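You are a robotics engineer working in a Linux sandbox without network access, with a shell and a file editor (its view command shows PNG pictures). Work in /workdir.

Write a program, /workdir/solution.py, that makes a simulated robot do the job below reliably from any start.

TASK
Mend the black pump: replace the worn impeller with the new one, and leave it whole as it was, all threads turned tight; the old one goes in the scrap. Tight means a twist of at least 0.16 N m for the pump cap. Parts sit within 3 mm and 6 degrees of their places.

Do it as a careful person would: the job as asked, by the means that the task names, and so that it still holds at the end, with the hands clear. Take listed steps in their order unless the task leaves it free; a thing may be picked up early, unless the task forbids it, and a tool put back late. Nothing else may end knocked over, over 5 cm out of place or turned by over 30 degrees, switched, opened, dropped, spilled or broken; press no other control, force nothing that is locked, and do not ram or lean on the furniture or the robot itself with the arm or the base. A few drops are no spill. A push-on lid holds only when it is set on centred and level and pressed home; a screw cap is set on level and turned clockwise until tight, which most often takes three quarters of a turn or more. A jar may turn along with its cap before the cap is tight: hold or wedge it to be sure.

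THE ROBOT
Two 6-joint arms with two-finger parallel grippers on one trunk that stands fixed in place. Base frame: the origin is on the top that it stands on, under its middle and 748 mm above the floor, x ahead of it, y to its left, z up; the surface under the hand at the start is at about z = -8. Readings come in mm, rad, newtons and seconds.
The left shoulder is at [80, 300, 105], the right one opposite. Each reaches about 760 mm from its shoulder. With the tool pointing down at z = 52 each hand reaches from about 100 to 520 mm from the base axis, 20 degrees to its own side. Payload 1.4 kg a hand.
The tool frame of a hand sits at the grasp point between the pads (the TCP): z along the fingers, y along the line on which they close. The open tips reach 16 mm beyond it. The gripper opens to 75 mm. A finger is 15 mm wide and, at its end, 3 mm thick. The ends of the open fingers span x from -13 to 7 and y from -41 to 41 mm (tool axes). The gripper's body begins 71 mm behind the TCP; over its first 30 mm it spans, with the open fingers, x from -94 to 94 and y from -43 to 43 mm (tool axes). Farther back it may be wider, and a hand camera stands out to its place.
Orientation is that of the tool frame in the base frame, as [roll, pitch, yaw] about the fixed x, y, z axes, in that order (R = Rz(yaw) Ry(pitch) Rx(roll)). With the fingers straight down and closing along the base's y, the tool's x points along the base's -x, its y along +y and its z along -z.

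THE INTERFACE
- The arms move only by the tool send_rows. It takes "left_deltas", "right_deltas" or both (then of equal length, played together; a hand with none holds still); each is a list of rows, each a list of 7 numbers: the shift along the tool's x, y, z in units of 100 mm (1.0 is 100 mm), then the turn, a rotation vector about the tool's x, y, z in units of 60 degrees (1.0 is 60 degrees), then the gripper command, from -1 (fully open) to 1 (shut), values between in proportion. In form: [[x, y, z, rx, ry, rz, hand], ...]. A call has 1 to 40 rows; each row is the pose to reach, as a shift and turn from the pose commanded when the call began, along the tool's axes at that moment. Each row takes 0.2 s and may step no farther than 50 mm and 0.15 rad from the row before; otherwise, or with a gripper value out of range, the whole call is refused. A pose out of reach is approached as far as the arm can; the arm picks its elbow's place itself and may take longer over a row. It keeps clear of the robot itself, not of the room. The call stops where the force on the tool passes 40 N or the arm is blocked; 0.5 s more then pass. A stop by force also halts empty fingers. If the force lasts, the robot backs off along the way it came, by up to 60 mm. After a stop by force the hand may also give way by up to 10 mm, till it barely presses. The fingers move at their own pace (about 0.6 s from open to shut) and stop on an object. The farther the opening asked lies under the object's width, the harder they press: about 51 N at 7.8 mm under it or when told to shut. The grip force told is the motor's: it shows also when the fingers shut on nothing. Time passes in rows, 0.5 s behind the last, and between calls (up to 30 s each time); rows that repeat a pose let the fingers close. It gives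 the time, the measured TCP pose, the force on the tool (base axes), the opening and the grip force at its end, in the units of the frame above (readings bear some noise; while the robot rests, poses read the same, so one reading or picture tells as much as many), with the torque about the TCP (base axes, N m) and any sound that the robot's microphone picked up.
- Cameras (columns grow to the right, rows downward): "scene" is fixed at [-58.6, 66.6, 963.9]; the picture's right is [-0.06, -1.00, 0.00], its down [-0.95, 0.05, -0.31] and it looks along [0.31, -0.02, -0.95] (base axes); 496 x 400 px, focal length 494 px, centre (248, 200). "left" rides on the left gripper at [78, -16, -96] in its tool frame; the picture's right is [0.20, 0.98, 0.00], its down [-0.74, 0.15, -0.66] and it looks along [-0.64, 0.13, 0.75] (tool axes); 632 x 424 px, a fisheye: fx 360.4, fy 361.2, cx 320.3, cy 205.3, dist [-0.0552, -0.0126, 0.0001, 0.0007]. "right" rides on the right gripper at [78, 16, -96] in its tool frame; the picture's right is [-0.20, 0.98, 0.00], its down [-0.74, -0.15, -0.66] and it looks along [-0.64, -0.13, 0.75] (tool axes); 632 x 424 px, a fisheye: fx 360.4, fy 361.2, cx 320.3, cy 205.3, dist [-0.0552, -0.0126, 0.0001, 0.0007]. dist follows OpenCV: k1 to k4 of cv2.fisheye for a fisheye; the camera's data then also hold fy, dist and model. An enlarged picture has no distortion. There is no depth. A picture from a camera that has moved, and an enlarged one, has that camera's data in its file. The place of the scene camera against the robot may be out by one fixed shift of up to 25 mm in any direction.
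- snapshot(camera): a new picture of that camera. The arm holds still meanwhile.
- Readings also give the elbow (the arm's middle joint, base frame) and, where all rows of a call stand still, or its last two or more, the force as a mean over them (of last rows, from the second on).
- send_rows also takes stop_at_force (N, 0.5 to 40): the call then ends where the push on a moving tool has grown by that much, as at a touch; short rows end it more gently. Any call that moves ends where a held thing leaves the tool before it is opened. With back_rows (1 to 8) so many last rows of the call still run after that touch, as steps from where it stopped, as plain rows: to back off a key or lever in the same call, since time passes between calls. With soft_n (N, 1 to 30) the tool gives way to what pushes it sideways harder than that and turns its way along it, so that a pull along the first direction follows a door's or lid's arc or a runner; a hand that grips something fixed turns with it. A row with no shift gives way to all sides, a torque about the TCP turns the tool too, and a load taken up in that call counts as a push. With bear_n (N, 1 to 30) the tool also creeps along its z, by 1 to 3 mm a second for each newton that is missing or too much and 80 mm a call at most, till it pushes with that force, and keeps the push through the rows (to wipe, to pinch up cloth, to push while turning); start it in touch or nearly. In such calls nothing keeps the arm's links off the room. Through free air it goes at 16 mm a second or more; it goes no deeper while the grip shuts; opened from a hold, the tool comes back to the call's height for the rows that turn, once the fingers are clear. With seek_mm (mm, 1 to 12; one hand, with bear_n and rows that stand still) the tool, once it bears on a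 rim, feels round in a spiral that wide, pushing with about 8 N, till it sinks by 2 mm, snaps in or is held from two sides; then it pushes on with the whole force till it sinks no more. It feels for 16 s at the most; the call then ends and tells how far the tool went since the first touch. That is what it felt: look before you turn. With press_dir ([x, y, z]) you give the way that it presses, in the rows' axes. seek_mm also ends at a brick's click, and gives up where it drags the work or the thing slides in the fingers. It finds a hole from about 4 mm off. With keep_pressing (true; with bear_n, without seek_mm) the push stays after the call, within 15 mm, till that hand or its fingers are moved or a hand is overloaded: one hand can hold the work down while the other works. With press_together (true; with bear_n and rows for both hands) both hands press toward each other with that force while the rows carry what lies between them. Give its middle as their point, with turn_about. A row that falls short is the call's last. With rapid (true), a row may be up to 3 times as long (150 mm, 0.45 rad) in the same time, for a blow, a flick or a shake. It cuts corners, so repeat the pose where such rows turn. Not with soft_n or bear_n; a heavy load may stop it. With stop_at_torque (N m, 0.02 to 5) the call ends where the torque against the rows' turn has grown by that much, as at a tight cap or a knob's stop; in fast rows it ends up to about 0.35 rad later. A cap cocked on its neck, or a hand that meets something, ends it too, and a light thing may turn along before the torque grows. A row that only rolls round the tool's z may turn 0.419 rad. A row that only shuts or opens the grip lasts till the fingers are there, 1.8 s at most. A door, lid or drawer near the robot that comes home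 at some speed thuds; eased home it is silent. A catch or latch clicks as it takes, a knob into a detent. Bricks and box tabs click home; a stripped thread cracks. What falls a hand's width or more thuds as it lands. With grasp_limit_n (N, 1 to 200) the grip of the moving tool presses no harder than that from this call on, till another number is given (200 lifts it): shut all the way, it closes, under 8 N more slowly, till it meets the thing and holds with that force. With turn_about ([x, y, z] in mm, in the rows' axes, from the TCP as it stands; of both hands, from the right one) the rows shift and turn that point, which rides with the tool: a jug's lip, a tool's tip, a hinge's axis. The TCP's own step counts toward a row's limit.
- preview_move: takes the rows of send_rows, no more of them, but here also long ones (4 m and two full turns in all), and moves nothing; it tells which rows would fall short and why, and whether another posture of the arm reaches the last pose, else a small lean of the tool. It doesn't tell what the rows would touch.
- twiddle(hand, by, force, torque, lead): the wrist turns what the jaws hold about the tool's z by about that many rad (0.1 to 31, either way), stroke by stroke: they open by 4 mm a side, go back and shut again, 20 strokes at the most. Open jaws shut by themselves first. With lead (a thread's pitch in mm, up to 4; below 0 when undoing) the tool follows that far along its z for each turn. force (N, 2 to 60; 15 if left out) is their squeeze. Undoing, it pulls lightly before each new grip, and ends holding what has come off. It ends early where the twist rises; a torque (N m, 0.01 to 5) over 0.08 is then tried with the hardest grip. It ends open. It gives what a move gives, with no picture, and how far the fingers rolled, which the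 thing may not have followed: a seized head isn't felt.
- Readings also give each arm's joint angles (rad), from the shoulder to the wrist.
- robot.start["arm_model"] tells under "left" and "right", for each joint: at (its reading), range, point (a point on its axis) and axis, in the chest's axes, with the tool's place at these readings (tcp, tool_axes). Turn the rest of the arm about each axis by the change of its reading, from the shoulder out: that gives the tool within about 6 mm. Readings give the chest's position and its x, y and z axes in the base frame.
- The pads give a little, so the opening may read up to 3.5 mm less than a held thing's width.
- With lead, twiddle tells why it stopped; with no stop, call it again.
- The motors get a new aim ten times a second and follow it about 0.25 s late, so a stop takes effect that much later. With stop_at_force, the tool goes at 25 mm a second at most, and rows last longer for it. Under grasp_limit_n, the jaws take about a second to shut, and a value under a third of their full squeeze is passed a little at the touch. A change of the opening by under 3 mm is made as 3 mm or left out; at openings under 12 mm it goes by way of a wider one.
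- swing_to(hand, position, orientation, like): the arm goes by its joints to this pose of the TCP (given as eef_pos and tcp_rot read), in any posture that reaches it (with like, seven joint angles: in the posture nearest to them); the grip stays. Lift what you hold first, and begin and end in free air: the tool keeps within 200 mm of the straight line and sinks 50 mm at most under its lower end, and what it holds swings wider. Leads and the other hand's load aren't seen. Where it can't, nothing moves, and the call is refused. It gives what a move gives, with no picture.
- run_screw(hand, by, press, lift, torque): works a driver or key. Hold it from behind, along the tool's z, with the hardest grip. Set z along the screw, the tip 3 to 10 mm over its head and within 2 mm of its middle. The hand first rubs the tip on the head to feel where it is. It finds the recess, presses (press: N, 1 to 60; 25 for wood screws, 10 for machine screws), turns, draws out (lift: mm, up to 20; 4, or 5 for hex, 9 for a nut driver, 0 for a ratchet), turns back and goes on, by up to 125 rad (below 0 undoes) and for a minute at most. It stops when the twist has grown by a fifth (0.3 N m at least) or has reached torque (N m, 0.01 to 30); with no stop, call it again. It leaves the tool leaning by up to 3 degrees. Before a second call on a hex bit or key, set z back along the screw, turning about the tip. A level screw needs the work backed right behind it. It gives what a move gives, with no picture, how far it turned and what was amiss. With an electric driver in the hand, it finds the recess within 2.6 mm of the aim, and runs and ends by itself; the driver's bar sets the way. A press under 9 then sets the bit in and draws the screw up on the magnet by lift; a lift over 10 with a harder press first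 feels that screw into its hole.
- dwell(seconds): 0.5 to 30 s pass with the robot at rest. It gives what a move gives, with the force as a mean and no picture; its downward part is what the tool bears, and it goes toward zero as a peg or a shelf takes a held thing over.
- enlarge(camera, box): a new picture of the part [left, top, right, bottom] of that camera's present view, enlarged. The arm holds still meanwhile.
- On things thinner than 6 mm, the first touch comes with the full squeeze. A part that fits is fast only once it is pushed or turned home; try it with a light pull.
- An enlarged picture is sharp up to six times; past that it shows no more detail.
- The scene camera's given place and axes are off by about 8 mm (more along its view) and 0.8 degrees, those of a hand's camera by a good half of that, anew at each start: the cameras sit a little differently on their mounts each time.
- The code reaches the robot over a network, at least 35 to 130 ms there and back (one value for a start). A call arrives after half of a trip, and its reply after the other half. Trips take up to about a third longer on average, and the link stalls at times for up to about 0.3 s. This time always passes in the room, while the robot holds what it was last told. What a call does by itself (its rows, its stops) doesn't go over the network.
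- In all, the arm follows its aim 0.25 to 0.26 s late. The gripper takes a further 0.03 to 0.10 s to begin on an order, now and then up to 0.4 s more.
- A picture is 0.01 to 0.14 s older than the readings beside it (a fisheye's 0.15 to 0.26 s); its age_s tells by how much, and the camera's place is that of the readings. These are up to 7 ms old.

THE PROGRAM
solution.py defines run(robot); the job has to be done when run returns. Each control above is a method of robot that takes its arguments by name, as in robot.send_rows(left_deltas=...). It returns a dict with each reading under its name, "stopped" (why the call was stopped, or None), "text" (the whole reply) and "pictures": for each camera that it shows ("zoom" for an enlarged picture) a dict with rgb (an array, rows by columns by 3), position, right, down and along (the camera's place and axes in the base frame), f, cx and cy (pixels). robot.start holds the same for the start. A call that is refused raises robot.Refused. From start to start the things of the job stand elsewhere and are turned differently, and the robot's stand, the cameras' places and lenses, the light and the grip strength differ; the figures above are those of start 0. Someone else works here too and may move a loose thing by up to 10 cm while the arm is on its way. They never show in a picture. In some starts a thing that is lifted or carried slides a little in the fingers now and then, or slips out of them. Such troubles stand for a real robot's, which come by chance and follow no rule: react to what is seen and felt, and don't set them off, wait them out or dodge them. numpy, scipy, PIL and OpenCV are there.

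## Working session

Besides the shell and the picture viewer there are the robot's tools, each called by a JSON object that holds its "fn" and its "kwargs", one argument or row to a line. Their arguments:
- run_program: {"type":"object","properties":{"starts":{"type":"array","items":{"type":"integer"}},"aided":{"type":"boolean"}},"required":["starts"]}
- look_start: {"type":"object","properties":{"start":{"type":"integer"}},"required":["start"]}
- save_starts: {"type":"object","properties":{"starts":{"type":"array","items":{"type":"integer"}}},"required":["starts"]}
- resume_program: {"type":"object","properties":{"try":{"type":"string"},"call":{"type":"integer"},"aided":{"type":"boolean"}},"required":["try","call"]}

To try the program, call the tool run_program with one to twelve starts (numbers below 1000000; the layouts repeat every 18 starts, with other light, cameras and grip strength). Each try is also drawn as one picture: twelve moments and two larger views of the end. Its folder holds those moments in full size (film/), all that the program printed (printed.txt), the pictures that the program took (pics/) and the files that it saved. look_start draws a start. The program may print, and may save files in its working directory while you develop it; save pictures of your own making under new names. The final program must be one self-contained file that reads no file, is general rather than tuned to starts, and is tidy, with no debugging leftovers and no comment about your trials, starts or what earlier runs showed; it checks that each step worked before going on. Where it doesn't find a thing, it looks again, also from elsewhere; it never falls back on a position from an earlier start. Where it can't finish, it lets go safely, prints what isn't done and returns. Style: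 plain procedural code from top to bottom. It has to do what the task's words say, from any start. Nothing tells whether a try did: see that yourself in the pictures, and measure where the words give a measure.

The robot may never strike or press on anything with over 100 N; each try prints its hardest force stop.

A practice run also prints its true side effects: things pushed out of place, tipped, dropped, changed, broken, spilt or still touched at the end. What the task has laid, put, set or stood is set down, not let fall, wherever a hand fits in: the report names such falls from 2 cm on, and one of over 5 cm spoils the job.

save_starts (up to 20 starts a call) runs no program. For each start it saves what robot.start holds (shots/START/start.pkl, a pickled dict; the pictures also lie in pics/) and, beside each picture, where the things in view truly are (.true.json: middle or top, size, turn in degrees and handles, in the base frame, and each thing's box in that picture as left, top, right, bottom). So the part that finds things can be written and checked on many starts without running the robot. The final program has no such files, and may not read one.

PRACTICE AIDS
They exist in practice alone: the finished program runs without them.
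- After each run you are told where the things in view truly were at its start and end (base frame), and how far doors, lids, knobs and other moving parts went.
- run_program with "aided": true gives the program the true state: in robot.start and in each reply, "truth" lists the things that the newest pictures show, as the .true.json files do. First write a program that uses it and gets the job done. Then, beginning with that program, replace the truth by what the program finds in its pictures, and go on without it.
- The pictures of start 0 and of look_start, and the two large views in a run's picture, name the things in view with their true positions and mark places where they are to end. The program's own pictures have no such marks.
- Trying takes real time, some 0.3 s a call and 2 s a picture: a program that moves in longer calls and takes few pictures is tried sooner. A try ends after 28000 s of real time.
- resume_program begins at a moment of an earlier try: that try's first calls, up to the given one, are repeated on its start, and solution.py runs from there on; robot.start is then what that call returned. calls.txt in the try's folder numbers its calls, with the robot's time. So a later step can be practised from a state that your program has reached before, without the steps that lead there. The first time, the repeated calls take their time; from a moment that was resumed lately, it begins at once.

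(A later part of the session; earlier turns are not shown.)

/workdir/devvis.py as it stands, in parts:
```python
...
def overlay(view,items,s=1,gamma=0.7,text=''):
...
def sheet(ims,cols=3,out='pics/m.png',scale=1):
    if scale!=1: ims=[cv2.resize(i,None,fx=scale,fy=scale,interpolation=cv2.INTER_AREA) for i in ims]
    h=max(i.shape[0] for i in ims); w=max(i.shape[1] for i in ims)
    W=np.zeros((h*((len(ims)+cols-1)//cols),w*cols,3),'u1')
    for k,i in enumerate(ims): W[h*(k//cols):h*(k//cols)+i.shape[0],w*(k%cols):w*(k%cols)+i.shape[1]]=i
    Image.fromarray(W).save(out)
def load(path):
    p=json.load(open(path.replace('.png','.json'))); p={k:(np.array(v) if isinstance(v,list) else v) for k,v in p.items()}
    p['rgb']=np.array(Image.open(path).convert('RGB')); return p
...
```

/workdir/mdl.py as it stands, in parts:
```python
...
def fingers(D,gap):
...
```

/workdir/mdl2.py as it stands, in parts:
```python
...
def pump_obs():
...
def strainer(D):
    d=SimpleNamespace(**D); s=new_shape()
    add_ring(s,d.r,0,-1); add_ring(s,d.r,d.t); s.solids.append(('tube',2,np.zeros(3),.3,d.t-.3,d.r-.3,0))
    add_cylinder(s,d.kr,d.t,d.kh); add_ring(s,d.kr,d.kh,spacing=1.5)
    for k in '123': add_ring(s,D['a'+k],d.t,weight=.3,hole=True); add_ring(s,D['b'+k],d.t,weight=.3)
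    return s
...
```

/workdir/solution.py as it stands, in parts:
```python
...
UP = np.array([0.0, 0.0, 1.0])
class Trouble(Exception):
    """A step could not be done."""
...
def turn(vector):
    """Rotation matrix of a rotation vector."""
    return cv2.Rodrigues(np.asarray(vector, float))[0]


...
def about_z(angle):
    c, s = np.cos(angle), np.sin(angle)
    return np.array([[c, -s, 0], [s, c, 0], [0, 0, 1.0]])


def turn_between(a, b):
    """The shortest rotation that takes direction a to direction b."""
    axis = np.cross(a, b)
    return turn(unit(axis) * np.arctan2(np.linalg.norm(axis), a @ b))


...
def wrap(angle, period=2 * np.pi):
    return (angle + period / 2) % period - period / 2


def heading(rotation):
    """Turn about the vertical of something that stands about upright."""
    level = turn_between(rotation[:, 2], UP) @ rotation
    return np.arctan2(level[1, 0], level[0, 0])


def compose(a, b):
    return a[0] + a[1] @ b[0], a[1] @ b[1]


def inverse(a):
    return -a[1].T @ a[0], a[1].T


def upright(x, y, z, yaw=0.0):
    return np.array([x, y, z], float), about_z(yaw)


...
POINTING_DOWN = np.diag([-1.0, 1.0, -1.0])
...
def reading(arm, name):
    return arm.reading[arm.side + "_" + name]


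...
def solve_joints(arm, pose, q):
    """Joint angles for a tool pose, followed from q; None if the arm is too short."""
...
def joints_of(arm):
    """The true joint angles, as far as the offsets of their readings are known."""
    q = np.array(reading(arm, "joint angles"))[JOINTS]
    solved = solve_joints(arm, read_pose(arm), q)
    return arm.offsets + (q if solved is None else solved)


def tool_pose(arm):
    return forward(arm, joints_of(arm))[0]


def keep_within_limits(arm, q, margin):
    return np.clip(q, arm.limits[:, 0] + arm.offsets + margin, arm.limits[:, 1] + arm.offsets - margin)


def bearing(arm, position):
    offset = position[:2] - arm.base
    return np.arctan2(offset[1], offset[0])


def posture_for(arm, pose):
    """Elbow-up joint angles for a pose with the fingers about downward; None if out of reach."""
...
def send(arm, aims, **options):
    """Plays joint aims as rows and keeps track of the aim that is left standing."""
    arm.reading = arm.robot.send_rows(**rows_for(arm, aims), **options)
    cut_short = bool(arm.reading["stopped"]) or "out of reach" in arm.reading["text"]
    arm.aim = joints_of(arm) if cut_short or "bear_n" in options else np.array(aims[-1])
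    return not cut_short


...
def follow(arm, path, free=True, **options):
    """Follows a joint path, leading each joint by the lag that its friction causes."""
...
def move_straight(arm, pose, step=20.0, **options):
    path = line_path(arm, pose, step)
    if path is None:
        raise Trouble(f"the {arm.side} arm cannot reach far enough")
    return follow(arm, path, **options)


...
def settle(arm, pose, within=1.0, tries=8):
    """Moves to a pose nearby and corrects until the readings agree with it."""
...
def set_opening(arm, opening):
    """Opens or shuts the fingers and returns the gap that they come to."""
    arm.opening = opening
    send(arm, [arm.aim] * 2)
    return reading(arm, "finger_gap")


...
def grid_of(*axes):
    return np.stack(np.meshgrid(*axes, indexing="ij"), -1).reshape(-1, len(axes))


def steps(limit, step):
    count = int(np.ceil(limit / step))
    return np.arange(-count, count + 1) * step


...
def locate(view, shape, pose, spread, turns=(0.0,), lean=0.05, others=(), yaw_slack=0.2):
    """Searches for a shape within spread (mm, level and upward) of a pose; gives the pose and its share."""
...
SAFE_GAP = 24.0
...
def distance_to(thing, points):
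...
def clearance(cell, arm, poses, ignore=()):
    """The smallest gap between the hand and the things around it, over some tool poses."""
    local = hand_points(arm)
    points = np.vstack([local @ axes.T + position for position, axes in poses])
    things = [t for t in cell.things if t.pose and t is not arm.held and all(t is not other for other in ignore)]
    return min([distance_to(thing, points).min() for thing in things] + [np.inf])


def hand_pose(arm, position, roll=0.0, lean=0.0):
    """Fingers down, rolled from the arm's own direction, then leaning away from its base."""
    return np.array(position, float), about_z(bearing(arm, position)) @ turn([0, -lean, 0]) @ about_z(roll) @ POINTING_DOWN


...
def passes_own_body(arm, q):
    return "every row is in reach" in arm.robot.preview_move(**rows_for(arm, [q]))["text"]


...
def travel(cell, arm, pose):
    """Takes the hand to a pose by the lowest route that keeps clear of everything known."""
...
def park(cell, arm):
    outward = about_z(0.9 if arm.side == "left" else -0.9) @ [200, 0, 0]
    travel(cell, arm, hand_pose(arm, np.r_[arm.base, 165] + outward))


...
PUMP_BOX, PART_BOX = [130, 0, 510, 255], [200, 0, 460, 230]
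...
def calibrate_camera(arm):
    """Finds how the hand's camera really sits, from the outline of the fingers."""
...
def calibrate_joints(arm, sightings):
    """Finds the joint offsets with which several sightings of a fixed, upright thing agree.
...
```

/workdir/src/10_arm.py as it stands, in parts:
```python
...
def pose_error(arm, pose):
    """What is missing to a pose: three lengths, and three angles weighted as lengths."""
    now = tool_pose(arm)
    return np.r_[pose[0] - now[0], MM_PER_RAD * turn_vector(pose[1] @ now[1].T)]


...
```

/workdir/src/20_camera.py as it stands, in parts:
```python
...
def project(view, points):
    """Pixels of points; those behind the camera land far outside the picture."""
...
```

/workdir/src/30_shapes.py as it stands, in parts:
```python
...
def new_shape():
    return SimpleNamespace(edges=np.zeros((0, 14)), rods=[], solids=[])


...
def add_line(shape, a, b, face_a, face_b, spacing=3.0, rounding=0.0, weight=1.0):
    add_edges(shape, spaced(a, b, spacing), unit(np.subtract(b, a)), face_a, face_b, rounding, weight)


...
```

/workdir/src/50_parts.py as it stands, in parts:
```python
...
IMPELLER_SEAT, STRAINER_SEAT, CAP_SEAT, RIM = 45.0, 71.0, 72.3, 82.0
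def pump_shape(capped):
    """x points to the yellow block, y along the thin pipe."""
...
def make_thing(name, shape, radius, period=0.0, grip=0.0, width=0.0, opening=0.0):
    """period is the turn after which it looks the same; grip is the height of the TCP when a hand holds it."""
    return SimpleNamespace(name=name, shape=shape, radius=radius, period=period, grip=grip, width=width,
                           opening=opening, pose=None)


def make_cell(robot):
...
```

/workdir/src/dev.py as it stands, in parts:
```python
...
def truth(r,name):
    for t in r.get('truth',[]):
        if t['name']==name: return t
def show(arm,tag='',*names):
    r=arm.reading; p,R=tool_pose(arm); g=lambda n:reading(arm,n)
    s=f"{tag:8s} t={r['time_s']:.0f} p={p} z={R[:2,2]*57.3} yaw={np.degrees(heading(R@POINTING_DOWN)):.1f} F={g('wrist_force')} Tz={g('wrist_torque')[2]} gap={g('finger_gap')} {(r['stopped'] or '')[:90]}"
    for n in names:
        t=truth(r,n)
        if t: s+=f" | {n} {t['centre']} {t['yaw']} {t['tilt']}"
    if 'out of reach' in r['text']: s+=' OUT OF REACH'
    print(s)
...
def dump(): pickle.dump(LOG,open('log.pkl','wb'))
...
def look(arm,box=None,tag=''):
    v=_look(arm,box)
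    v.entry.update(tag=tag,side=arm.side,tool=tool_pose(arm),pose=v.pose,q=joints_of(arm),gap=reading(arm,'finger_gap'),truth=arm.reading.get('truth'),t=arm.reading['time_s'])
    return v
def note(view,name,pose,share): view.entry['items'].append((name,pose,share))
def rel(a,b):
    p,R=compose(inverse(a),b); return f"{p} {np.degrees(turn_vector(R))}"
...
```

```bash
cd /workdir && cat > src/70_skills.py <<'E'
# ---------------------------------------------------------------- taking and setting down

PAD = np.array([-1.5, 0.0, 10.0])


class Lost(Exception):
    """A thing is not where it was taken to be."""


def grip_pose(thing, yaw, lean=0.0, above=0.0):
    """The tool pose that holds a thing where it is, or is some way above it."""
    position, axis = thing.pose[0], thing.pose[1][:, 2]
    axes = turn_between(UP, axis) @ about_z(yaw) @ turn([0, -lean, 0]) @ POINTING_DOWN
    return position + axis * (thing.grip - PAD[2] + above) - axes @ PAD, axes


def easiest(cell, arm, options, ignore=()):
    """Of (cost, tool pose, ...) options, the cheapest that the arm reaches with room around it; else None."""
    ranked = []
    for option in options:
        q = posture_for(arm, option[1])
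        if q is not None and np.all(q == keep_within_limits(arm, q, 0.1)):
            gap = clearance(cell, arm, [option[1]], ignore)
            if gap > 3:
                ranked.append((option[0] + 0.3 * abs(q[5]) + 0.1 * max(0, SAFE_GAP - gap), q, option))
    ranked.sort(key=lambda entry: entry[0])
    return next((option for _, q, option in ranked[:25] if passes_own_body(arm, q)), None)


def choose_grip(cell, arm, thing, leans=(0.0,)):
    direction = bearing(arm, thing.pose[0])
    if thing is cell.cap:
        yaws = heading(thing.pose[1]) + np.array([0, np.pi])
    else:
        yaws = direction + steps(1.75, 0.25)
    options = [(5 * lean, grip_pose(thing, yaw, lean), yaw, lean) for yaw in yaws for lean in leans]
    choice = easiest(cell, arm, options, ignore=[thing, cell.pump] if thing.seat else [thing])
    return choice and choice[2:]


def held_pose(arm):
    return compose(tool_pose(arm), arm.hold)


def in_the_way(arm):
    return [(arm.held.shape, held_pose(arm))] if arm.held else []


def sight_pump(cell, arm, spread=(10, 5)):
    """Measures the pump, and with it all that is seated in it."""
    view = look(arm, PUMP_BOX)
    pose, share = locate(view, cell.pump.shape, cell.pump.pose, spread, steps(0.005 * spread[0], 0.05), others=in_the_way(arm))
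    note(view, "capped" if cell.cap.seat else "pump", pose, share)
    if share < 0.35:
        raise Trouble("the pump does not show")
    cell.pump.pose = pose
    for thing in cell.things:
        if thing.seat:
            thing.pose = compose(pose, thing.seat)
    return view


def sight(cell, arm, thing, spread):
    """Measures a thing under the hand; tells whether it is there."""
    if thing.seat:
        sight_pump(cell, arm)
        return True
    view = look(arm, PART_BOX)
    turns = steps(thing.period / 2, 0.08) if spread[0] > 6 else steps(min(0.08, thing.period), 0.08)
    pose, share = locate(view, thing.shape, thing.pose, spread, turns, lean=0.03, others=[(cell.pump.shape, cell.pump.pose)])
    note(view, thing.name, pose, share)
    if share > 0.4:
        thing.pose = pose
    return share > 0.4


def relax(arm):
    """Takes the push or pull off the arm."""
    send(arm, [joints_of(arm)])


def shift_tool(arm, shift, step=10.0, **options):
    position, axes = tool_pose(arm)
    return move_straight(arm, (position + shift, axes), step, **options)


def check_hold(arm):
    """Measures how the held thing sits between the fingers."""
    thing = arm.held
    if reading(arm, "finger_gap") < thing.width - 5:
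        raise Lost(f"the {thing.name} has left the fingers")
    view = look(arm, PART_BOX)
    pose, share = locate(view, thing.shape, held_pose(arm), (5, 5), steps(min(0.15, thing.period), 0.075), lean=0.15)
    note(view, thing.name, pose, share)
    print(" hold", rel(held_pose(arm), pose), round(share, 2))
    if share > 0.4:
        arm.hold = compose(inverse(tool_pose(arm)), pose)


def take(cell, arm, thing, leans=(0.0,)):
    set_opening(arm, thing.opening)
    yaw, lean = choose_grip(cell, arm, thing, leans)
    travel(cell, arm, grip_pose(thing, yaw, lean, above=55))
    if not sight(cell, arm, thing, (25, 10)):
        raise Lost(f"the {thing.name} is not where it was")
    yaw, lean = choose_grip(cell, arm, thing, leans)
    travel(cell, arm, grip_pose(thing, yaw, lean, above=30))
    settle(arm, grip_pose(thing, yaw, lean, above=18), 1.5)
    if not sight(cell, arm, thing, (5, 4)):
        raise Lost(f"the {thing.name} is not where it was")
    settle(arm, grip_pose(thing, yaw, lean, above=12), 1.2)
    move_straight(arm, grip_pose(thing, yaw, lean), step=4)
    print(" take", thing.name, settle(arm, grip_pose(thing, yaw, lean), 1.5, 4))
    relax(arm)
    arm.hold = compose(inverse(tool_pose(arm)), thing.pose)
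    gap = set_opening(arm, 0)
    arm.hold = (arm.hold[0] * [1, 0, 1], arm.hold[1])
    show(arm, "gripped")
    arm.held = thing
    lift = RIM + 20 - thing.seat[0][2] if thing.seat else 25
    thing.seat = None
    shift_tool(arm, lift * UP, 5)
    check_hold(arm)


def set_down(cell, arm, spot, ignore=()):
    thing = arm.held
    options = [(0, compose(upright(*spot, yaw), inverse(arm.hold))) for yaw in steps(np.pi, 0.25)]
    pose = easiest(cell, arm, options, ignore)[1]
    travel(cell, arm, (pose[0] + 45 * UP, pose[1]))
    move_straight(arm, (pose[0] + 14 * UP, pose[1]))
    goal = tool_pose(arm)[0][2]
    for _ in range(6):
        goal -= 7
        move_straight(arm, (np.r_[pose[0][:2], goal], pose[1]), 3.5, free=False)
        show(arm, " down %.1f" % (tool_pose(arm)[0][2] - goal))
        if tool_pose(arm)[0][2] - goal > 5:
            break
    relax(arm)
    thing.pose = held_pose(arm)
    print(" set", thing.name, thing.pose[0] - spot)
    set_opening(arm, thing.opening)
    arm.held = None
    shift_tool(arm, 40 * UP)


def free_spot(cell, arm, thing):
    best = None
    for radius, direction in grid_of(np.arange(230, 380, 20), np.arange(-1.2, 1.2, 0.06)):
        spot = np.r_[arm.base, cell.table] + about_z(direction) @ [radius, 0, 0]
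        gap = min(distance_to(t, spot[None])[0] for t in cell.things if t.pose and t is not thing)
        cost = max(0, 110 - gap) * 5 + np.linalg.norm(spot - cell.pump.pose[0]) + abs(radius - 290) + 3 * max(0, 190 - spot[0])
        if best is None or cost < best[0]:
            best = cost, spot
    return best[1]


E
python - <<'E'
s=open('/workdir/src/50_parts.py').read()
s=s.replace("opening=opening, pose=None)","opening=opening, pose=None, seat=None)")
open('/workdir/src/50_parts.py','w').write(s)
E
cat > b.sh <<'E'
cat src/0*.py src/1*.py src/2*.py src/3*.py src/4*.py src/5*.py src/6*.py src/dev.py src/7*.py "$@" > solution.py
E
cat >> src/dev.py <<'E'
def from_truth(cell,r):
    T={t['name']:t for t in r['truth']}
    cell.table=T['leaflet']['foot_top_z'][0]
    for th,n in ((cell.pump,'pump cap'),(cell.tray,'scrap'),(cell.leaflet,'leaflet'),(cell.new,'new impeller')):
        if n in T: th.pose=upright(*T[n]['centre'][:2],cell.table,np.radians(T[n]['yaw']))
    cell.pump.pose=(cell.pump.pose[0],cell.leaflet.pose[1])
def save_state(cell,name):
    S=dict(table=cell.table,things=[(t.pose,t.seat) for t in cell.things],arms=[(a.offsets,a.mount,a.aim,a.opening,a.hold,a.held and a.held.name) for a in cell.arms])
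    pickle.dump(S,open(name+'.pkl','wb')); print('STATE',name,max(a.reading['time_s'] for a in cell.arms))
def load_state(robot,path):
    S=pickle.load(open(path,'rb')); cell=make_cell(robot); cell.table=S['table']
    for t,(p,s) in zip(cell.things,S['things']): t.pose,t.seat=p,s
    for a,x in zip(cell.arms,S['arms']):
        a.offsets,a.mount,a.aim,a.opening,a.hold,n=x; a.held=next((t for t in cell.things if t.name==n),None)
    if not cell.cap.seat: cell.pump.shape=pump_shape(False)
    return cell
E
cat > e14.py <<'E'
def unscrew(cell,arm):
    cap,pump=cell.cap,cell.pump; b=bearing(arm,pump.pose[0])
    set_opening(arm,cap.opening)
    for stroke in range(8):
        r0=wrap(heading(cap.pose[1])-b+0.35,np.pi)-0.35
        r1=min(r0+np.pi,1.7) if r0>-1.4 else r0+np.pi
        if r0>-1.4: r1=1.55
        travel(cell,arm,grip_pose(cap,b+r0,above=24)); settle(arm,grip_pose(cap,b+r0,above=24),2,3)
        v=sight_pump(cell,arm,(5,4))
        c,sh=locate(v,cap.shape,cap.pose,(1,4),steps(.3,.06),lean=.005); note(v,'cap',c,sh)
        s=compose(inverse(pump.pose),c); cap.seat=upright(0,0,s[0][2],heading(s[1])); cap.pose=compose(pump.pose,cap.seat)
        yaw=b+r0+wrap(heading(cap.pose[1])-b-r0,np.pi)
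        settle(arm,grip_pose(cap,yaw),1.5,3); relax(arm); set_opening(arm,0)
        start=tool_pose(arm); hold=compose(inverse(start),cap.pose); hold=(hold[0]*[1,0,1],hold[1])
        path=[]; q=joints_of(arm); by=b+r1-yaw
        for a in np.linspace(0,by,int(by/.11)+2)[1:]:
            q=solve_joints(arm,compose(compose(cap.pose,upright(0,0,a*3/2/np.pi,a)),inverse(hold)),q); path.append(q)
        follow(arm,path,free=False)
        cap.seat=compose(cap.seat,upright(0,0,by*3/2/np.pi,by)); cap.pose=compose(pump.pose,cap.seat)
        z0=tool_pose(arm)[0][2]; shift_tool(arm,11*UP,free=False); rise=tool_pose(arm)[0][2]-z0
        print('stroke',round(r0,2),round(by,2),round(s[0][2],1),round(sh,2),round(rise,1))
        if rise>3.5: break
        relax(arm); set_opening(arm,cap.opening); shift_tool(arm,25*UP)
    arm.held,arm.hold,cap.seat=cap,hold,None; pump.shape=pump_shape(False)
    shift_tool(arm,22*UP); check_hold(arm)
def run(robot):
    cell=make_cell(robot); from_truth(cell,robot.start)
    arm=min(cell.arms,key=lambda a:np.linalg.norm(a.base-cell.pump.pose[0][:2]))
    for a in cell.arms: park(cell,a)
    print('calib',calibrate_camera(arm))
    pump,cap=cell.pump,cell.cap; S=[]; cap.seat=upright(0,0,CAP_SEAT)
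    for k,roll in enumerate((0,1.2,-1.2)):
        travel(cell,arm,hand_pose(arm,pump.pose[0]+[0,0,150],roll))
        v=look(arm,PUMP_BOX)
        p,sh=locate(v,pump.shape,pump.pose,(30,10) if k==0 else (12,6),steps(.4 if k==0 else .08,.08)); note(v,'capped',p,sh)
        if k==2:
            c,sh=locate(v,cap.shape,compose(p,cap.seat),(1,1),np.arange(0,np.pi,.06),lean=.005); cap.seat=upright(0,0,CAP_SEAT,heading(p[1].T@c[1]))
        S.append((joints_of(arm)-arm.offsets,compose(inverse(tool_pose(arm)),p)))
        pump.pose=calibrate_joints(arm,S)
    cell.table=pump.pose[0][2]; cap.pose=compose(pump.pose,cap.seat)
    cell.strainer.seat=upright(0,0,STRAINER_SEAT); cell.worn.seat=upright(0,0,IMPELLER_SEAT)
    try:
        unscrew(cell,arm); set_down(cell,arm,free_spot(cell,arm,cap))
        take(cell,arm,cell.strainer); set_down(cell,arm,free_spot(cell,arm,cell.strainer))
        take(cell,arm,cell.worn); set_down(cell,arm,np.r_[cell.tray.pose[0][:2],cell.table+4],[cell.tray])
        take(cell,arm,cell.new)
        options=[(0,compose(compose(pump.pose,upright(0,0,RIM+12,k*np.pi/3)),inverse(arm.hold))) for k in range(6)]
        travel(cell,arm,easiest(cell,arm,options)[1]); save_state(cell,'a')
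    finally: dump()
E
sed -i 's/^        show(arm, " down %.1f".*$/        print("  lag %.1f" % (tool_pose(arm)[0][2] - goal), reading(arm,"wrist_force")[2], end="")/; s/^    show(arm, "gripped")$//' src/70_skills.py; sh b.sh e14.py
```

```text
(no output)
```

{"fn": "run_program", "kwargs": {
  "starts": [8],
  "aided": true
}}

```text
start 8: the program ran to its end; ended at 244 s after 176 calls; force stops 0; side effects: pump impeller is still touched; picture: runs/019_start8/film.png
truly, at the start (base frame, mm): new impeller middle [242.0, -56.0, 8.0], turned 75.0 degrees; pump cap middle [281.0, 121.0, 89.0], turned -130.0 degrees; scrap tray top [441.0, 334.0, 0.0], turned -156.0 degrees; scrap middle [441.0, 334.0, 8.0], turned -156.0 degrees; leaflet middle [529.0, -59.0, 128.0], turned -120.0 degrees
truly, at the end (base frame, mm): new impeller middle [283.0, 119.0, 102.0], turned 111.0 degrees; coin strainer middle [284.0, 313.0, 6.0], turned -87.0 degrees; pump cap middle [301.0, 449.0, 17.0], turned 28.0 degrees; worn impeller middle [435.0, 333.0, 12.0], turned -88.0 degrees; scrap tray top [441.0, 334.0, 0.0], turned -156.0 degrees; scrap middle [441.0, 334.0, 8.0], turned -156.0 degrees; leaflet middle [529.0, -59.0, 128.0], turned -120.0 degrees
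calib 0.6707333261674314
stroke -1.6 3.14 71.9 0.68 0.5
stroke -1.6 3.23 72.3 0.66 0.4
stroke -1.6 3.17 73.8 0.67 0.7
stroke -1.6 3.17 75.5 0.69 0.7
stroke -1.6 3.18 77.8 0.68 10.7
 hold [2.2 0.8 0.2] [ 0.5 -0.   0. ] 0.71
  lag 0.8 -0.2  lag 1.7 5.3  lag 8.5 10.1 set cap [ 3.1 -1.  -0. ]
 take strainer 1.3308073102451623
 hold [-0.3  2.2 -0.8] [-0.5 -0.1 -0.1] 0.74
  lag -1.3 1.8  lag -0.3 1.0  lag 4.8 9.0  lag 11.8 15.3 set strainer [ 5.9  0.2 -2.6]
 take worn impeller 3.1611534662629364
 hold [-0.3 -1.7  1.7] [-0.3 -0.1 -0.1] 0.72
  lag -0.1 0.4  lag 4.8 5.3  lag 11.6 10.7 set worn impeller [ 4.3 -0.9  1.2]
 take new impeller 1.0453511901922414
 hold [-0.1 -0.1 -0. ] [0.1 0.1 0.7] 0.56
STATE a 244.4
```

```bash
cd /workdir && ls runs/019_start8; cat > e15.py <<'E'
def st(arm,tag,name,goal):
    t=truth(arm.reading,name); F=reading(arm,'wrist_force')
    print(tag,rel(goal,held_pose(arm)),F,t and (t['centre'],t['yaw'],t['tilt']),(arm.reading['stopped'] or '')[:80],arm.reading.get('sound',''))
def align(cell,arm,z,period,off=(0,0,0),within=0.8):
    for i in range(4):
        sight_pump(cell,arm,(6,4))
        yaw=heading(cell.pump.pose[1].T@held_pose(arm)[1])
        if period: yaw=yaw-wrap(yaw,period)+off[2]
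        goal=compose(cell.pump.pose,upright(off[0],off[1],z,yaw)); pose=compose(goal,inverse(arm.hold))
        if np.linalg.norm(pose_error(arm,pose))<within*1.3: break
        settle(arm,pose,within)
    return goal
def run(robot):
    cell=load_state(robot,'/workdir/runs/019_start8/a.pkl'); arm=cell.arms[0]
    g=align(cell,arm,90,np.pi/3); check_hold(arm)
    g=align(cell,arm,70,np.pi/3); st(arm,'70','new impeller',g); seat=compose(g,upright(0,0,-25))
    for z in range(66,20,-4):
        move_straight(arm,compose(compose(seat,upright(0,0,z-45)),inverse(arm.hold)),2,free=False); st(arm,z,'new impeller',seat)
    print(arm.reading['text'])
    dump()
E
sh b.sh e15.py
```

```text
a.pkl
calls.txt
film
film.png
log.pkl
pics
printed.txt
solution.py
```

{"fn": "resume_program", "kwargs": {
  "try": "019_start8",
  "call": 176,
  "aided": true
}}

```text
start 8: the program ran to its end; ended at 285 s after 35 calls; force stops 0; side effects: pump impeller is still touched; picture: runs/020_start8/film.png
truly, at the start (base frame, mm): new impeller middle [242.0, -56.0, 8.0], turned 75.0 degrees; pump cap middle [281.0, 121.0, 89.0], turned -130.0 degrees; scrap tray top [441.0, 334.0, 0.0], turned -156.0 degrees; scrap middle [441.0, 334.0, 8.0], turned -156.0 degrees; leaflet middle [529.0, -59.0, 128.0], turned -120.0 degrees
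truly, at the end (base frame, mm): new impeller middle [281.0, 121.0, 53.0], turned 111.0 degrees; coin strainer middle [284.0, 313.0, 6.0], turned -87.0 degrees; pump cap middle [301.0, 449.0, 17.0], turned 28.0 degrees; worn impeller middle [435.0, 333.0, 12.0], turned -88.0 degrees; scrap tray top [441.0, 334.0, 0.0], turned -156.0 degrees; scrap middle [441.0, 334.0, 8.0], turned -156.0 degrees; leaflet middle [529.0, -59.0, 128.0], turned -120.0 degrees
 hold [-0.1 -0.9  0.7] [-0.9  0.5  0. ] 0.53
70 [ 0.3  0.2 -0.8] [ 0.5 -0.3  0. ] [0.3, 0.9, -2.8] ([281.0, 121.0, 77.0], 111.0, 2)  
66 [-1.3  0.7 23.5] [-0.1  0.  -0.1] [4.1, -2.1, 1.7] ([280.0, 120.0, 77.0], 111.0, 1)  
62 [-0.7 -0.7 19. ] [-0.1  0.2  0.1] [3.7, -3.9, 2.1] ([280.0, 120.0, 72.0], 111.0, 1)  
58 [-0.7  0.8 13.8] [-0.1  0.1 -0.3] [-0.1, -0.6, 1.6] ([280.0, 121.0, 67.0], 111.0, 1)  
54 [-0.7 -0.8 10.1] [-0.1  0.   0. ] [-0.9, -1.2, 2.0] ([280.0, 120.0, 63.0], 111.0, 1)  
50 [-1.  -1.2  8.4] [-0.   0.  -0.1] [0.9, 0.0, 4.1] ([281.0, 120.0, 62.0], 111.0, 1)  
46 [-1.2 -1.2  8.2] [-0.4  0.6  0.2] [3.5, -2.4, 3.7] ([281.0, 120.0, 62.0], 111.0, 1)  
42 [-1.7  0.3  6.7] [-0.4  0.6 -0.2] [1.6, 0.3, 9.5] ([281.0, 120.0, 60.0], 111.0, 1)  
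38 [-1.  -1.2  4.5] [-0.4  0.7 -0. ] [2.4, -2.5, 11.9] ([281.0, 121.0, 58.0], 111.0, 1)  
34 [-1.8  0.1  2.8] [-0.4  0.8 -0.2] [2.8, -0.5, 13.0] ([281.0, 121.0, 56.0], 111.0, 0)  
30 [-0.9 -1.8 -0.9] [-0.6  0.8  0.2] [2.9, -2.9, 14.3] ([281.0, 121.0, 53.0], 111.0, 0)  
26 [-1.6  0.1 -1. ] [-0.6  1.  -0.1] [2.5, -0.2, 16.4] ([281.0, 121.0, 53.0], 111.0, 0)  
22 [-1.2 -1.1 -1.3] [-0.6  1.2  0.2] [2.5, -2.8, 18.3] ([281.0, 121.0, 53.0], 111.0, 0)  
time_s: 284.6
left_eef_pos: [281.7, 130.5, 70.8]
left_tcp_rot: [3.131, -0.045, 2.756]
left_wrist_force: [2.5, -2.8, 18.3]
left_wrist_torque: [0.15, -0.1, 0.01]
left_finger_gap: 14.3
left_grip_force: 58.8
left_joint angles: [0.616, 0.253, 0.0, 1.765, 1.171, 1.571, 0.23]
left_elbow: [130.0, 250.0, 361.0]
right_eef_pos: [180.2, -457.3, 164.8]
right_tcp_rot: [-3.136, -0.009, 2.241]
right_wrist_force: [1.9, -2.1, 2.0]
right_wrist_torque: [-0.04, -0.06, -0.05]
right_finger_gap: 75.1
right_grip_force: 0.0
right_joint angles: [-0.911, -0.096, 0.0, 1.761, 1.485, 1.576, -0.012]
right_elbow: [56.9, -295.8, 367.8]
left joints allow a turn about the tool's z of: [2.443, -1.92]
chest position: [0.2, 0.0, 105.0]
chest axes: [[1.0, 0.0, 0.0002], [0.0, 1.0, 0.0001], [-0.0002, -0.0001, 1.0]]
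```

```bash
cd /workdir && sed -i '/^def run/,$d' e15.py && cp e15.py ex.py && cat > e16.py <<'E'
def run(robot):
    cell=load_state(robot,'/workdir/runs/019_start8/a.pkl'); arm=cell.arms[0]
    g=align(cell,arm,90,np.pi/3); check_hold(arm)
    for off in ((1.5,0,0),(0,2.5,0),(-3.5,0,0),(0,0,.09),(0,0,-.18),(0,0,.3),(0,0,.52)):
        g=align(cell,arm,70,np.pi/3,off); seat=compose(g,upright(0,0,-25))
        out=[]
        for z in (60,54,48,44):
            move_straight(arm,compose(compose(seat,upright(0,0,z-45)),inverse(arm.hold)),2,free=False); t=truth(arm.reading,'new impeller')
            out.append((t['centre'][2]-53,t['yaw'],reading(arm,'wrist_force')[2]))
        print(off,out)
        shift_tool(arm,22*UP,4)
    check_hold(arm)
    dump()
E
sh b.sh ex.py e16.py
```

```text
(no output)
```

{"fn": "resume_program", "kwargs": {
  "try": "019_start8",
  "call": 176,
  "aided": true
}}

```text
start 8: the program ran to its end; ended at 393 s after 149 calls; force stops 0; side effects: pump impeller is still touched; picture: runs/021_start8/film.png
truly, at the start (base frame, mm): new impeller middle [242.0, -56.0, 8.0], turned 75.0 degrees; pump cap middle [281.0, 121.0, 89.0], turned -130.0 degrees; scrap tray top [441.0, 334.0, 0.0], turned -156.0 degrees; scrap middle [441.0, 334.0, 8.0], turned -156.0 degrees; leaflet middle [529.0, -59.0, 128.0], turned -120.0 degrees
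truly, at the end (base frame, mm): new impeller middle [281.0, 122.0, 85.0], turned -160.0 degrees; coin strainer middle [284.0, 313.0, 6.0], turned -87.0 degrees; pump cap middle [301.0, 449.0, 17.0], turned 28.0 degrees; worn impeller middle [435.0, 333.0, 12.0], turned -88.0 degrees; scrap tray top [441.0, 334.0, 0.0], turned -156.0 degrees; scrap middle [441.0, 334.0, 8.0], turned -156.0 degrees; leaflet middle [529.0, -59.0, 128.0], turned -120.0 degrees
 hold [-0.2 -0.5 -0.2] [-1.1  0.4  0.1] 0.53
(1.5, 0, 0) [(16.0, 111.0, 1.9), (12.0, 111.0, 3.0), (12.0, 111.0, 7.6), (12.0, 111.0, 12.9)]
(0, 2.5, 0) [(13.0, 111.0, 2.4), (11.0, 111.0, 5.7), (11.0, 111.0, 13.2), (11.0, 111.0, 14.4)]
(-3.5, 0, 0) [(17.0, 111.0, 1.1), (11.0, 111.0, 3.6), (11.0, 111.0, 10.6), (11.0, 111.0, 13.1)]
(0, 0, 0.09) [(15.0, 116.0, 2.0), (12.0, 116.0, 0.9), (12.0, 116.0, 11.6), (11.0, 116.0, 13.8)]
(0, 0, -0.18) [(17.0, 100.0, 1.9), (11.0, 100.0, 4.4), (11.0, 100.0, 9.3), (11.0, 100.0, 13.4)]
(0, 0, 0.3) [(16.0, 128.0, 1.2), (11.0, 128.0, 4.0), (11.0, 128.0, 11.2), (11.0, 128.0, 12.0)]
(0, 0, 0.52) [(15.0, -160.0, 2.7), (11.0, -160.0, 5.1), (11.0, -159.0, 11.2), (11.0, -159.0, 13.6)]
 hold [0.6 0.1 0.7] [ 0.7 -1.   0.2] 0.61
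```

```bash
cd /workdir && cat > e17.py <<'E'
def run(robot):
    cell=load_state(robot,'/workdir/runs/019_start8/a.pkl'); arm=cell.arms[0]
    g=align(cell,arm,90,np.pi/3); check_hold(arm)
    for off in ((1.5,0,0),(0,2.5,0),(-3.5,0,0),(0,0,.06),(0,0,-.1),(0,0,.18)):
        g=align(cell,arm,66,np.pi/3,off); seat=compose(g,upright(0,0,-21))
        move_straight(arm,compose(compose(seat,upright(0,0,11)),inverse(arm.hold)),2,free=False)
        t0=arm.reading['time_s']; z0=truth(arm.reading,'new impeller')['centre'][2]-53
        send(arm,[arm.aim]*2,bear_n=8,seek_mm=6); t=truth(arm.reading,'new impeller')
        print(off,z0,t['centre'][2]-53,t['yaw'],reading(arm,'wrist_force'),round(arm.reading['time_s']-t0),arm.reading['stopped'],[l for l in arm.reading['text'].split('\n') if not l.startswith(('left_','right_','time','chest','left j'))])
        shift_tool(arm,32*UP,4)
    check_hold(arm)
    dump()
E
sh b.sh ex.py e17.py
```

```text
(no output)
```

{"fn": "resume_program", "kwargs": {
  "try": "019_start8",
  "call": 176,
  "aided": true
}}

```text
start 8: the program ran to its end; ended at 487 s after 191 calls; force stops 2, the hardest at 40 N; side effects: pump impeller is still touched; picture: runs/022_start8/film.png
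truly, at the start (base frame, mm): new impeller middle [242.0, -56.0, 8.0], turned 75.0 degrees; pump cap middle [281.0, 121.0, 89.0], turned -130.0 degrees; scrap tray top [441.0, 334.0, 0.0], turned -156.0 degrees; scrap middle [441.0, 334.0, 8.0], turned -156.0 degrees; leaflet middle [529.0, -59.0, 128.0], turned -120.0 degrees
truly, at the end (base frame, mm): new impeller middle [275.0, 119.0, 86.0], turned 123.0 degrees; coin strainer middle [284.0, 313.0, 6.0], turned -87.0 degrees; pump cap middle [301.0, 449.0, 17.0], turned 28.0 degrees; worn impeller middle [435.0, 333.0, 12.0], turned -88.0 degrees; scrap tray top [441.0, 334.0, 0.0], turned -156.0 degrees; scrap middle [441.0, 334.0, 8.0], turned -156.0 degrees; leaflet middle [529.0, -59.0, 128.0], turned -120.0 degrees
 hold [ 0.1 -0.4  0.5] [-0.8 -0.   0.3] 0.55
(1.5, 0, 0) 11.0 11.0 109.0 [4.5, -0.7, 10.1] 18 None ['the left tool went since the first touch: [-1.0, -0.5, -0.2]']
(0, 2.5, 0) 21.0 14.0 111.0 [-1.8, 0.8, 0.6] 3 stopped in row 2 (left hand): it sank and bears again, or is held from two sides; the commanded pose is now the measured one ['the left tool went since the first touch: [0.0, 1.8, -7.3]', 'stopped in row 2 (left hand): it sank and bears again, or is held from two sides; the commanded pose is now the measured one']
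(-3.5, 0, 0) 18.0 14.0 112.0 [1.0, -0.9, 1.8] 2 stopped in row 2 (left hand): the force on the tool passed its limit at 40 N (the readings are from after the stop); the commanded pose is now the measured one ['the left tool went since the first touch: [0.8, -0.7, -3.8]', 'stops so far: 1, the hardest at 40 N', 'stopped in row 2 (left hand): the force on the tool passed its limit at 40 N (the readings are from after the stop); the commanded pose is now the measured one']
(0, 0, 0.06) 15.0 14.0 115.0 [5.1, 1.6, 13.1] 17 None ['the left tool went since the first touch: [1.1, -1.7, -1.5]', 'stops so far: 1, the hardest at 40 N']
(0, 0, -0.1) 16.0 14.0 108.0 [1.7, 1.0, 11.6] 17 None ['the left tool went since the first touch: [1.3, -1.3, -1.7]', 'stops so far: 1, the hardest at 40 N']
(0, 0, 0.18) 15.0 13.0 123.0 [-0.3, 3.5, 11.6] 17 None ['the left tool went since the first touch: [1.4, -0.7, -1.9]', 'stops so far: 2, the hardest at 40 N']
 hold [4.5 4.7 5.9] [ 3.7 -2.6  4.6] 0.39
```

```bash
cd /workdir && cat > t.py <<'E'
from mdl2 import *
obs=pump_obs()[:11]; D,PP=pickle.load(open('pD3.pkl','rb'))
def hexa(af,z,s):
    P=[np.array([np.cos(a),np.sin(a),0])*af/2/np.cos(np.pi/6)+[0,0,z] for a in np.pi/6+np.arange(7)*np.pi/3]
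    for a,b in zip(P,P[1:]): add_line(s,a,b,UP,UP,1.1)
s=new_shape(); hexa(5,62,s); s2=new_shape(); hexa(8,57,s2); hexa(8,45,s2)
ims=[]
for i in (1,3,5,6,9,10):
    v=obs[i]['view']; v.blocked[:]=0; c=project(v,PP[i][0]+PP[i][1][:,2]*55).astype(int)
    im=overlay(v,[(s,PP[i]),(s2,PP[i])],s=6,gamma=.5); ims.append(im[c[1]*6-240:c[1]*6+240,c[0]*6-240:c[0]*6+240])
sheet(ims,3)
E
python t.py
cat > e16.py <<'E'
def run(robot):
    cell=load_state(robot,'/workdir/runs/019_start8/a.pkl'); arm=cell.arms[0]
    g=align(cell,arm,90,np.pi/3); check_hold(arm)
    for off in ((0,0,0),(0,0,-.03),(0,0,-.06),(0,0,0.03),(1.,0,-.02),(0,2,-.02),(-2.,0,-.02),(0,-2,-.02),(3,0,-.02)):
        g=align(cell,arm,66,np.pi/3,off); seat=compose(g,upright(0,0,-21)); s0=compose(seat,upright(0,0,0,-off[2])); s0=compose(s0,upright(-off[0],-off[1],0)) if 0 else (cell.pump.pose[0]+cell.pump.pose[1][:,2]*45,s0[1])
        a=compose(inverse(s0),held_pose(arm))
        move_straight(arm,compose(compose(seat,upright(0,0,1)),inverse(arm.hold)),1.5,free=False); t=truth(arm.reading,'new impeller')
        b=compose(inverse(s0),held_pose(arm))
        print(off,a[0][:2],round(np.degrees(heading(a[1])),1),'->',b[0],round(np.degrees(heading(b[1])),1),t['centre'],t['yaw'],reading(arm,'wrist_force'))
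        shift_tool(arm,18*UP,4)
    check_hold(arm)
    dump()
E
sh b.sh ex.py e16.py
```

```text
(no output)
```

{"fn": "resume_program", "kwargs": {
  "try": "019_start8",
  "call": 176,
  "aided": true
}}

```text
start 8: the program ran to its end; ended at 421 s after 179 calls; force stops 0; side effects: pump impeller is still touched; picture: runs/023_start8/film.png
truly, at the start (base frame, mm): new impeller middle [242.0, -56.0, 8.0], turned 75.0 degrees; pump cap middle [281.0, 121.0, 89.0], turned -130.0 degrees; scrap tray top [441.0, 334.0, 0.0], turned -156.0 degrees; scrap middle [441.0, 334.0, 8.0], turned -156.0 degrees; leaflet middle [529.0, -59.0, 128.0], turned -120.0 degrees
truly, at the end (base frame, mm): new impeller middle [282.0, 116.0, 82.0], turned 110.0 degrees; coin strainer middle [284.0, 313.0, 6.0], turned -87.0 degrees; pump cap middle [301.0, 449.0, 17.0], turned 28.0 degrees; worn impeller middle [435.0, 333.0, 12.0], turned -88.0 degrees; scrap tray top [441.0, 334.0, 0.0], turned -156.0 degrees; scrap middle [441.0, 334.0, 8.0], turned -156.0 degrees; leaflet middle [529.0, -59.0, 128.0], turned -120.0 degrees
 hold [0.5 0.1 0.3] [-0.9  0.4  0.1] 0.54
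(0, 0, 0) [-0.4  0.6] -0.2 -> [-1.5 -0.4  9.6] -0.1 [283.0, 119.0, 64.0] 111.0 [3.1, -2.5, 10.8]
(0, 0, -0.03) [ 0.  -0.5] -1.5 -> [0.3 0.6 6.9] -2.0 [281.0, 121.0, 60.0] 109.0 [1.8, -0.7, 8.3]
(0, 0, -0.06) [0.1 0.2] -3.4 -> [ 1.7 -0.3  8.3] -3.6 [281.0, 121.0, 61.0] 107.0 [0.6, -1.7, 7.3]
(0, 0, 0.03) [ 0.4 -0.1] 1.7 -> [ 0.7 -0.4  6.8] 2.1 [281.0, 121.0, 61.0] 113.0 [0.9, -2.1, 7.1]
(1.0, 0, -0.02) [0.1 1.2] -1.3 -> [-0.7  0.8  9.8] -1.2 [279.0, 120.0, 64.0] 109.0 [2.3, -2.3, 11.6]
(0, 2, -0.02) [-1.4 -1.5] -0.9 -> [-1.   1.   6.9] -1.3 [281.0, 121.0, 60.0] 110.0 [3.0, -1.4, 7.7]
(-2.0, 0, -0.02) [ 1.7 -1.8] -1.3 -> [ 1.8 -1.8 11.2] -1.1 [283.0, 123.0, 64.0] 110.0 [2.4, -3.1, 12.1]
(0, -2, -0.02) [1.6 0.8] -1.3 -> [ 2.4  1.5 11.3] -1.5 [280.0, 123.0, 64.0] 109.0 [1.8, -2.2, 11.0]
(3, 0, -0.02) [-1.4  3. ] -1.0 -> [-1.7  2.  13.6] -1.0 [281.0, 118.0, 64.0] 110.0 [3.4, -0.8, 13.8]
 hold [-0.4 -0.5  0.3] [-1.1  0.1 -0.1] 0.56
```

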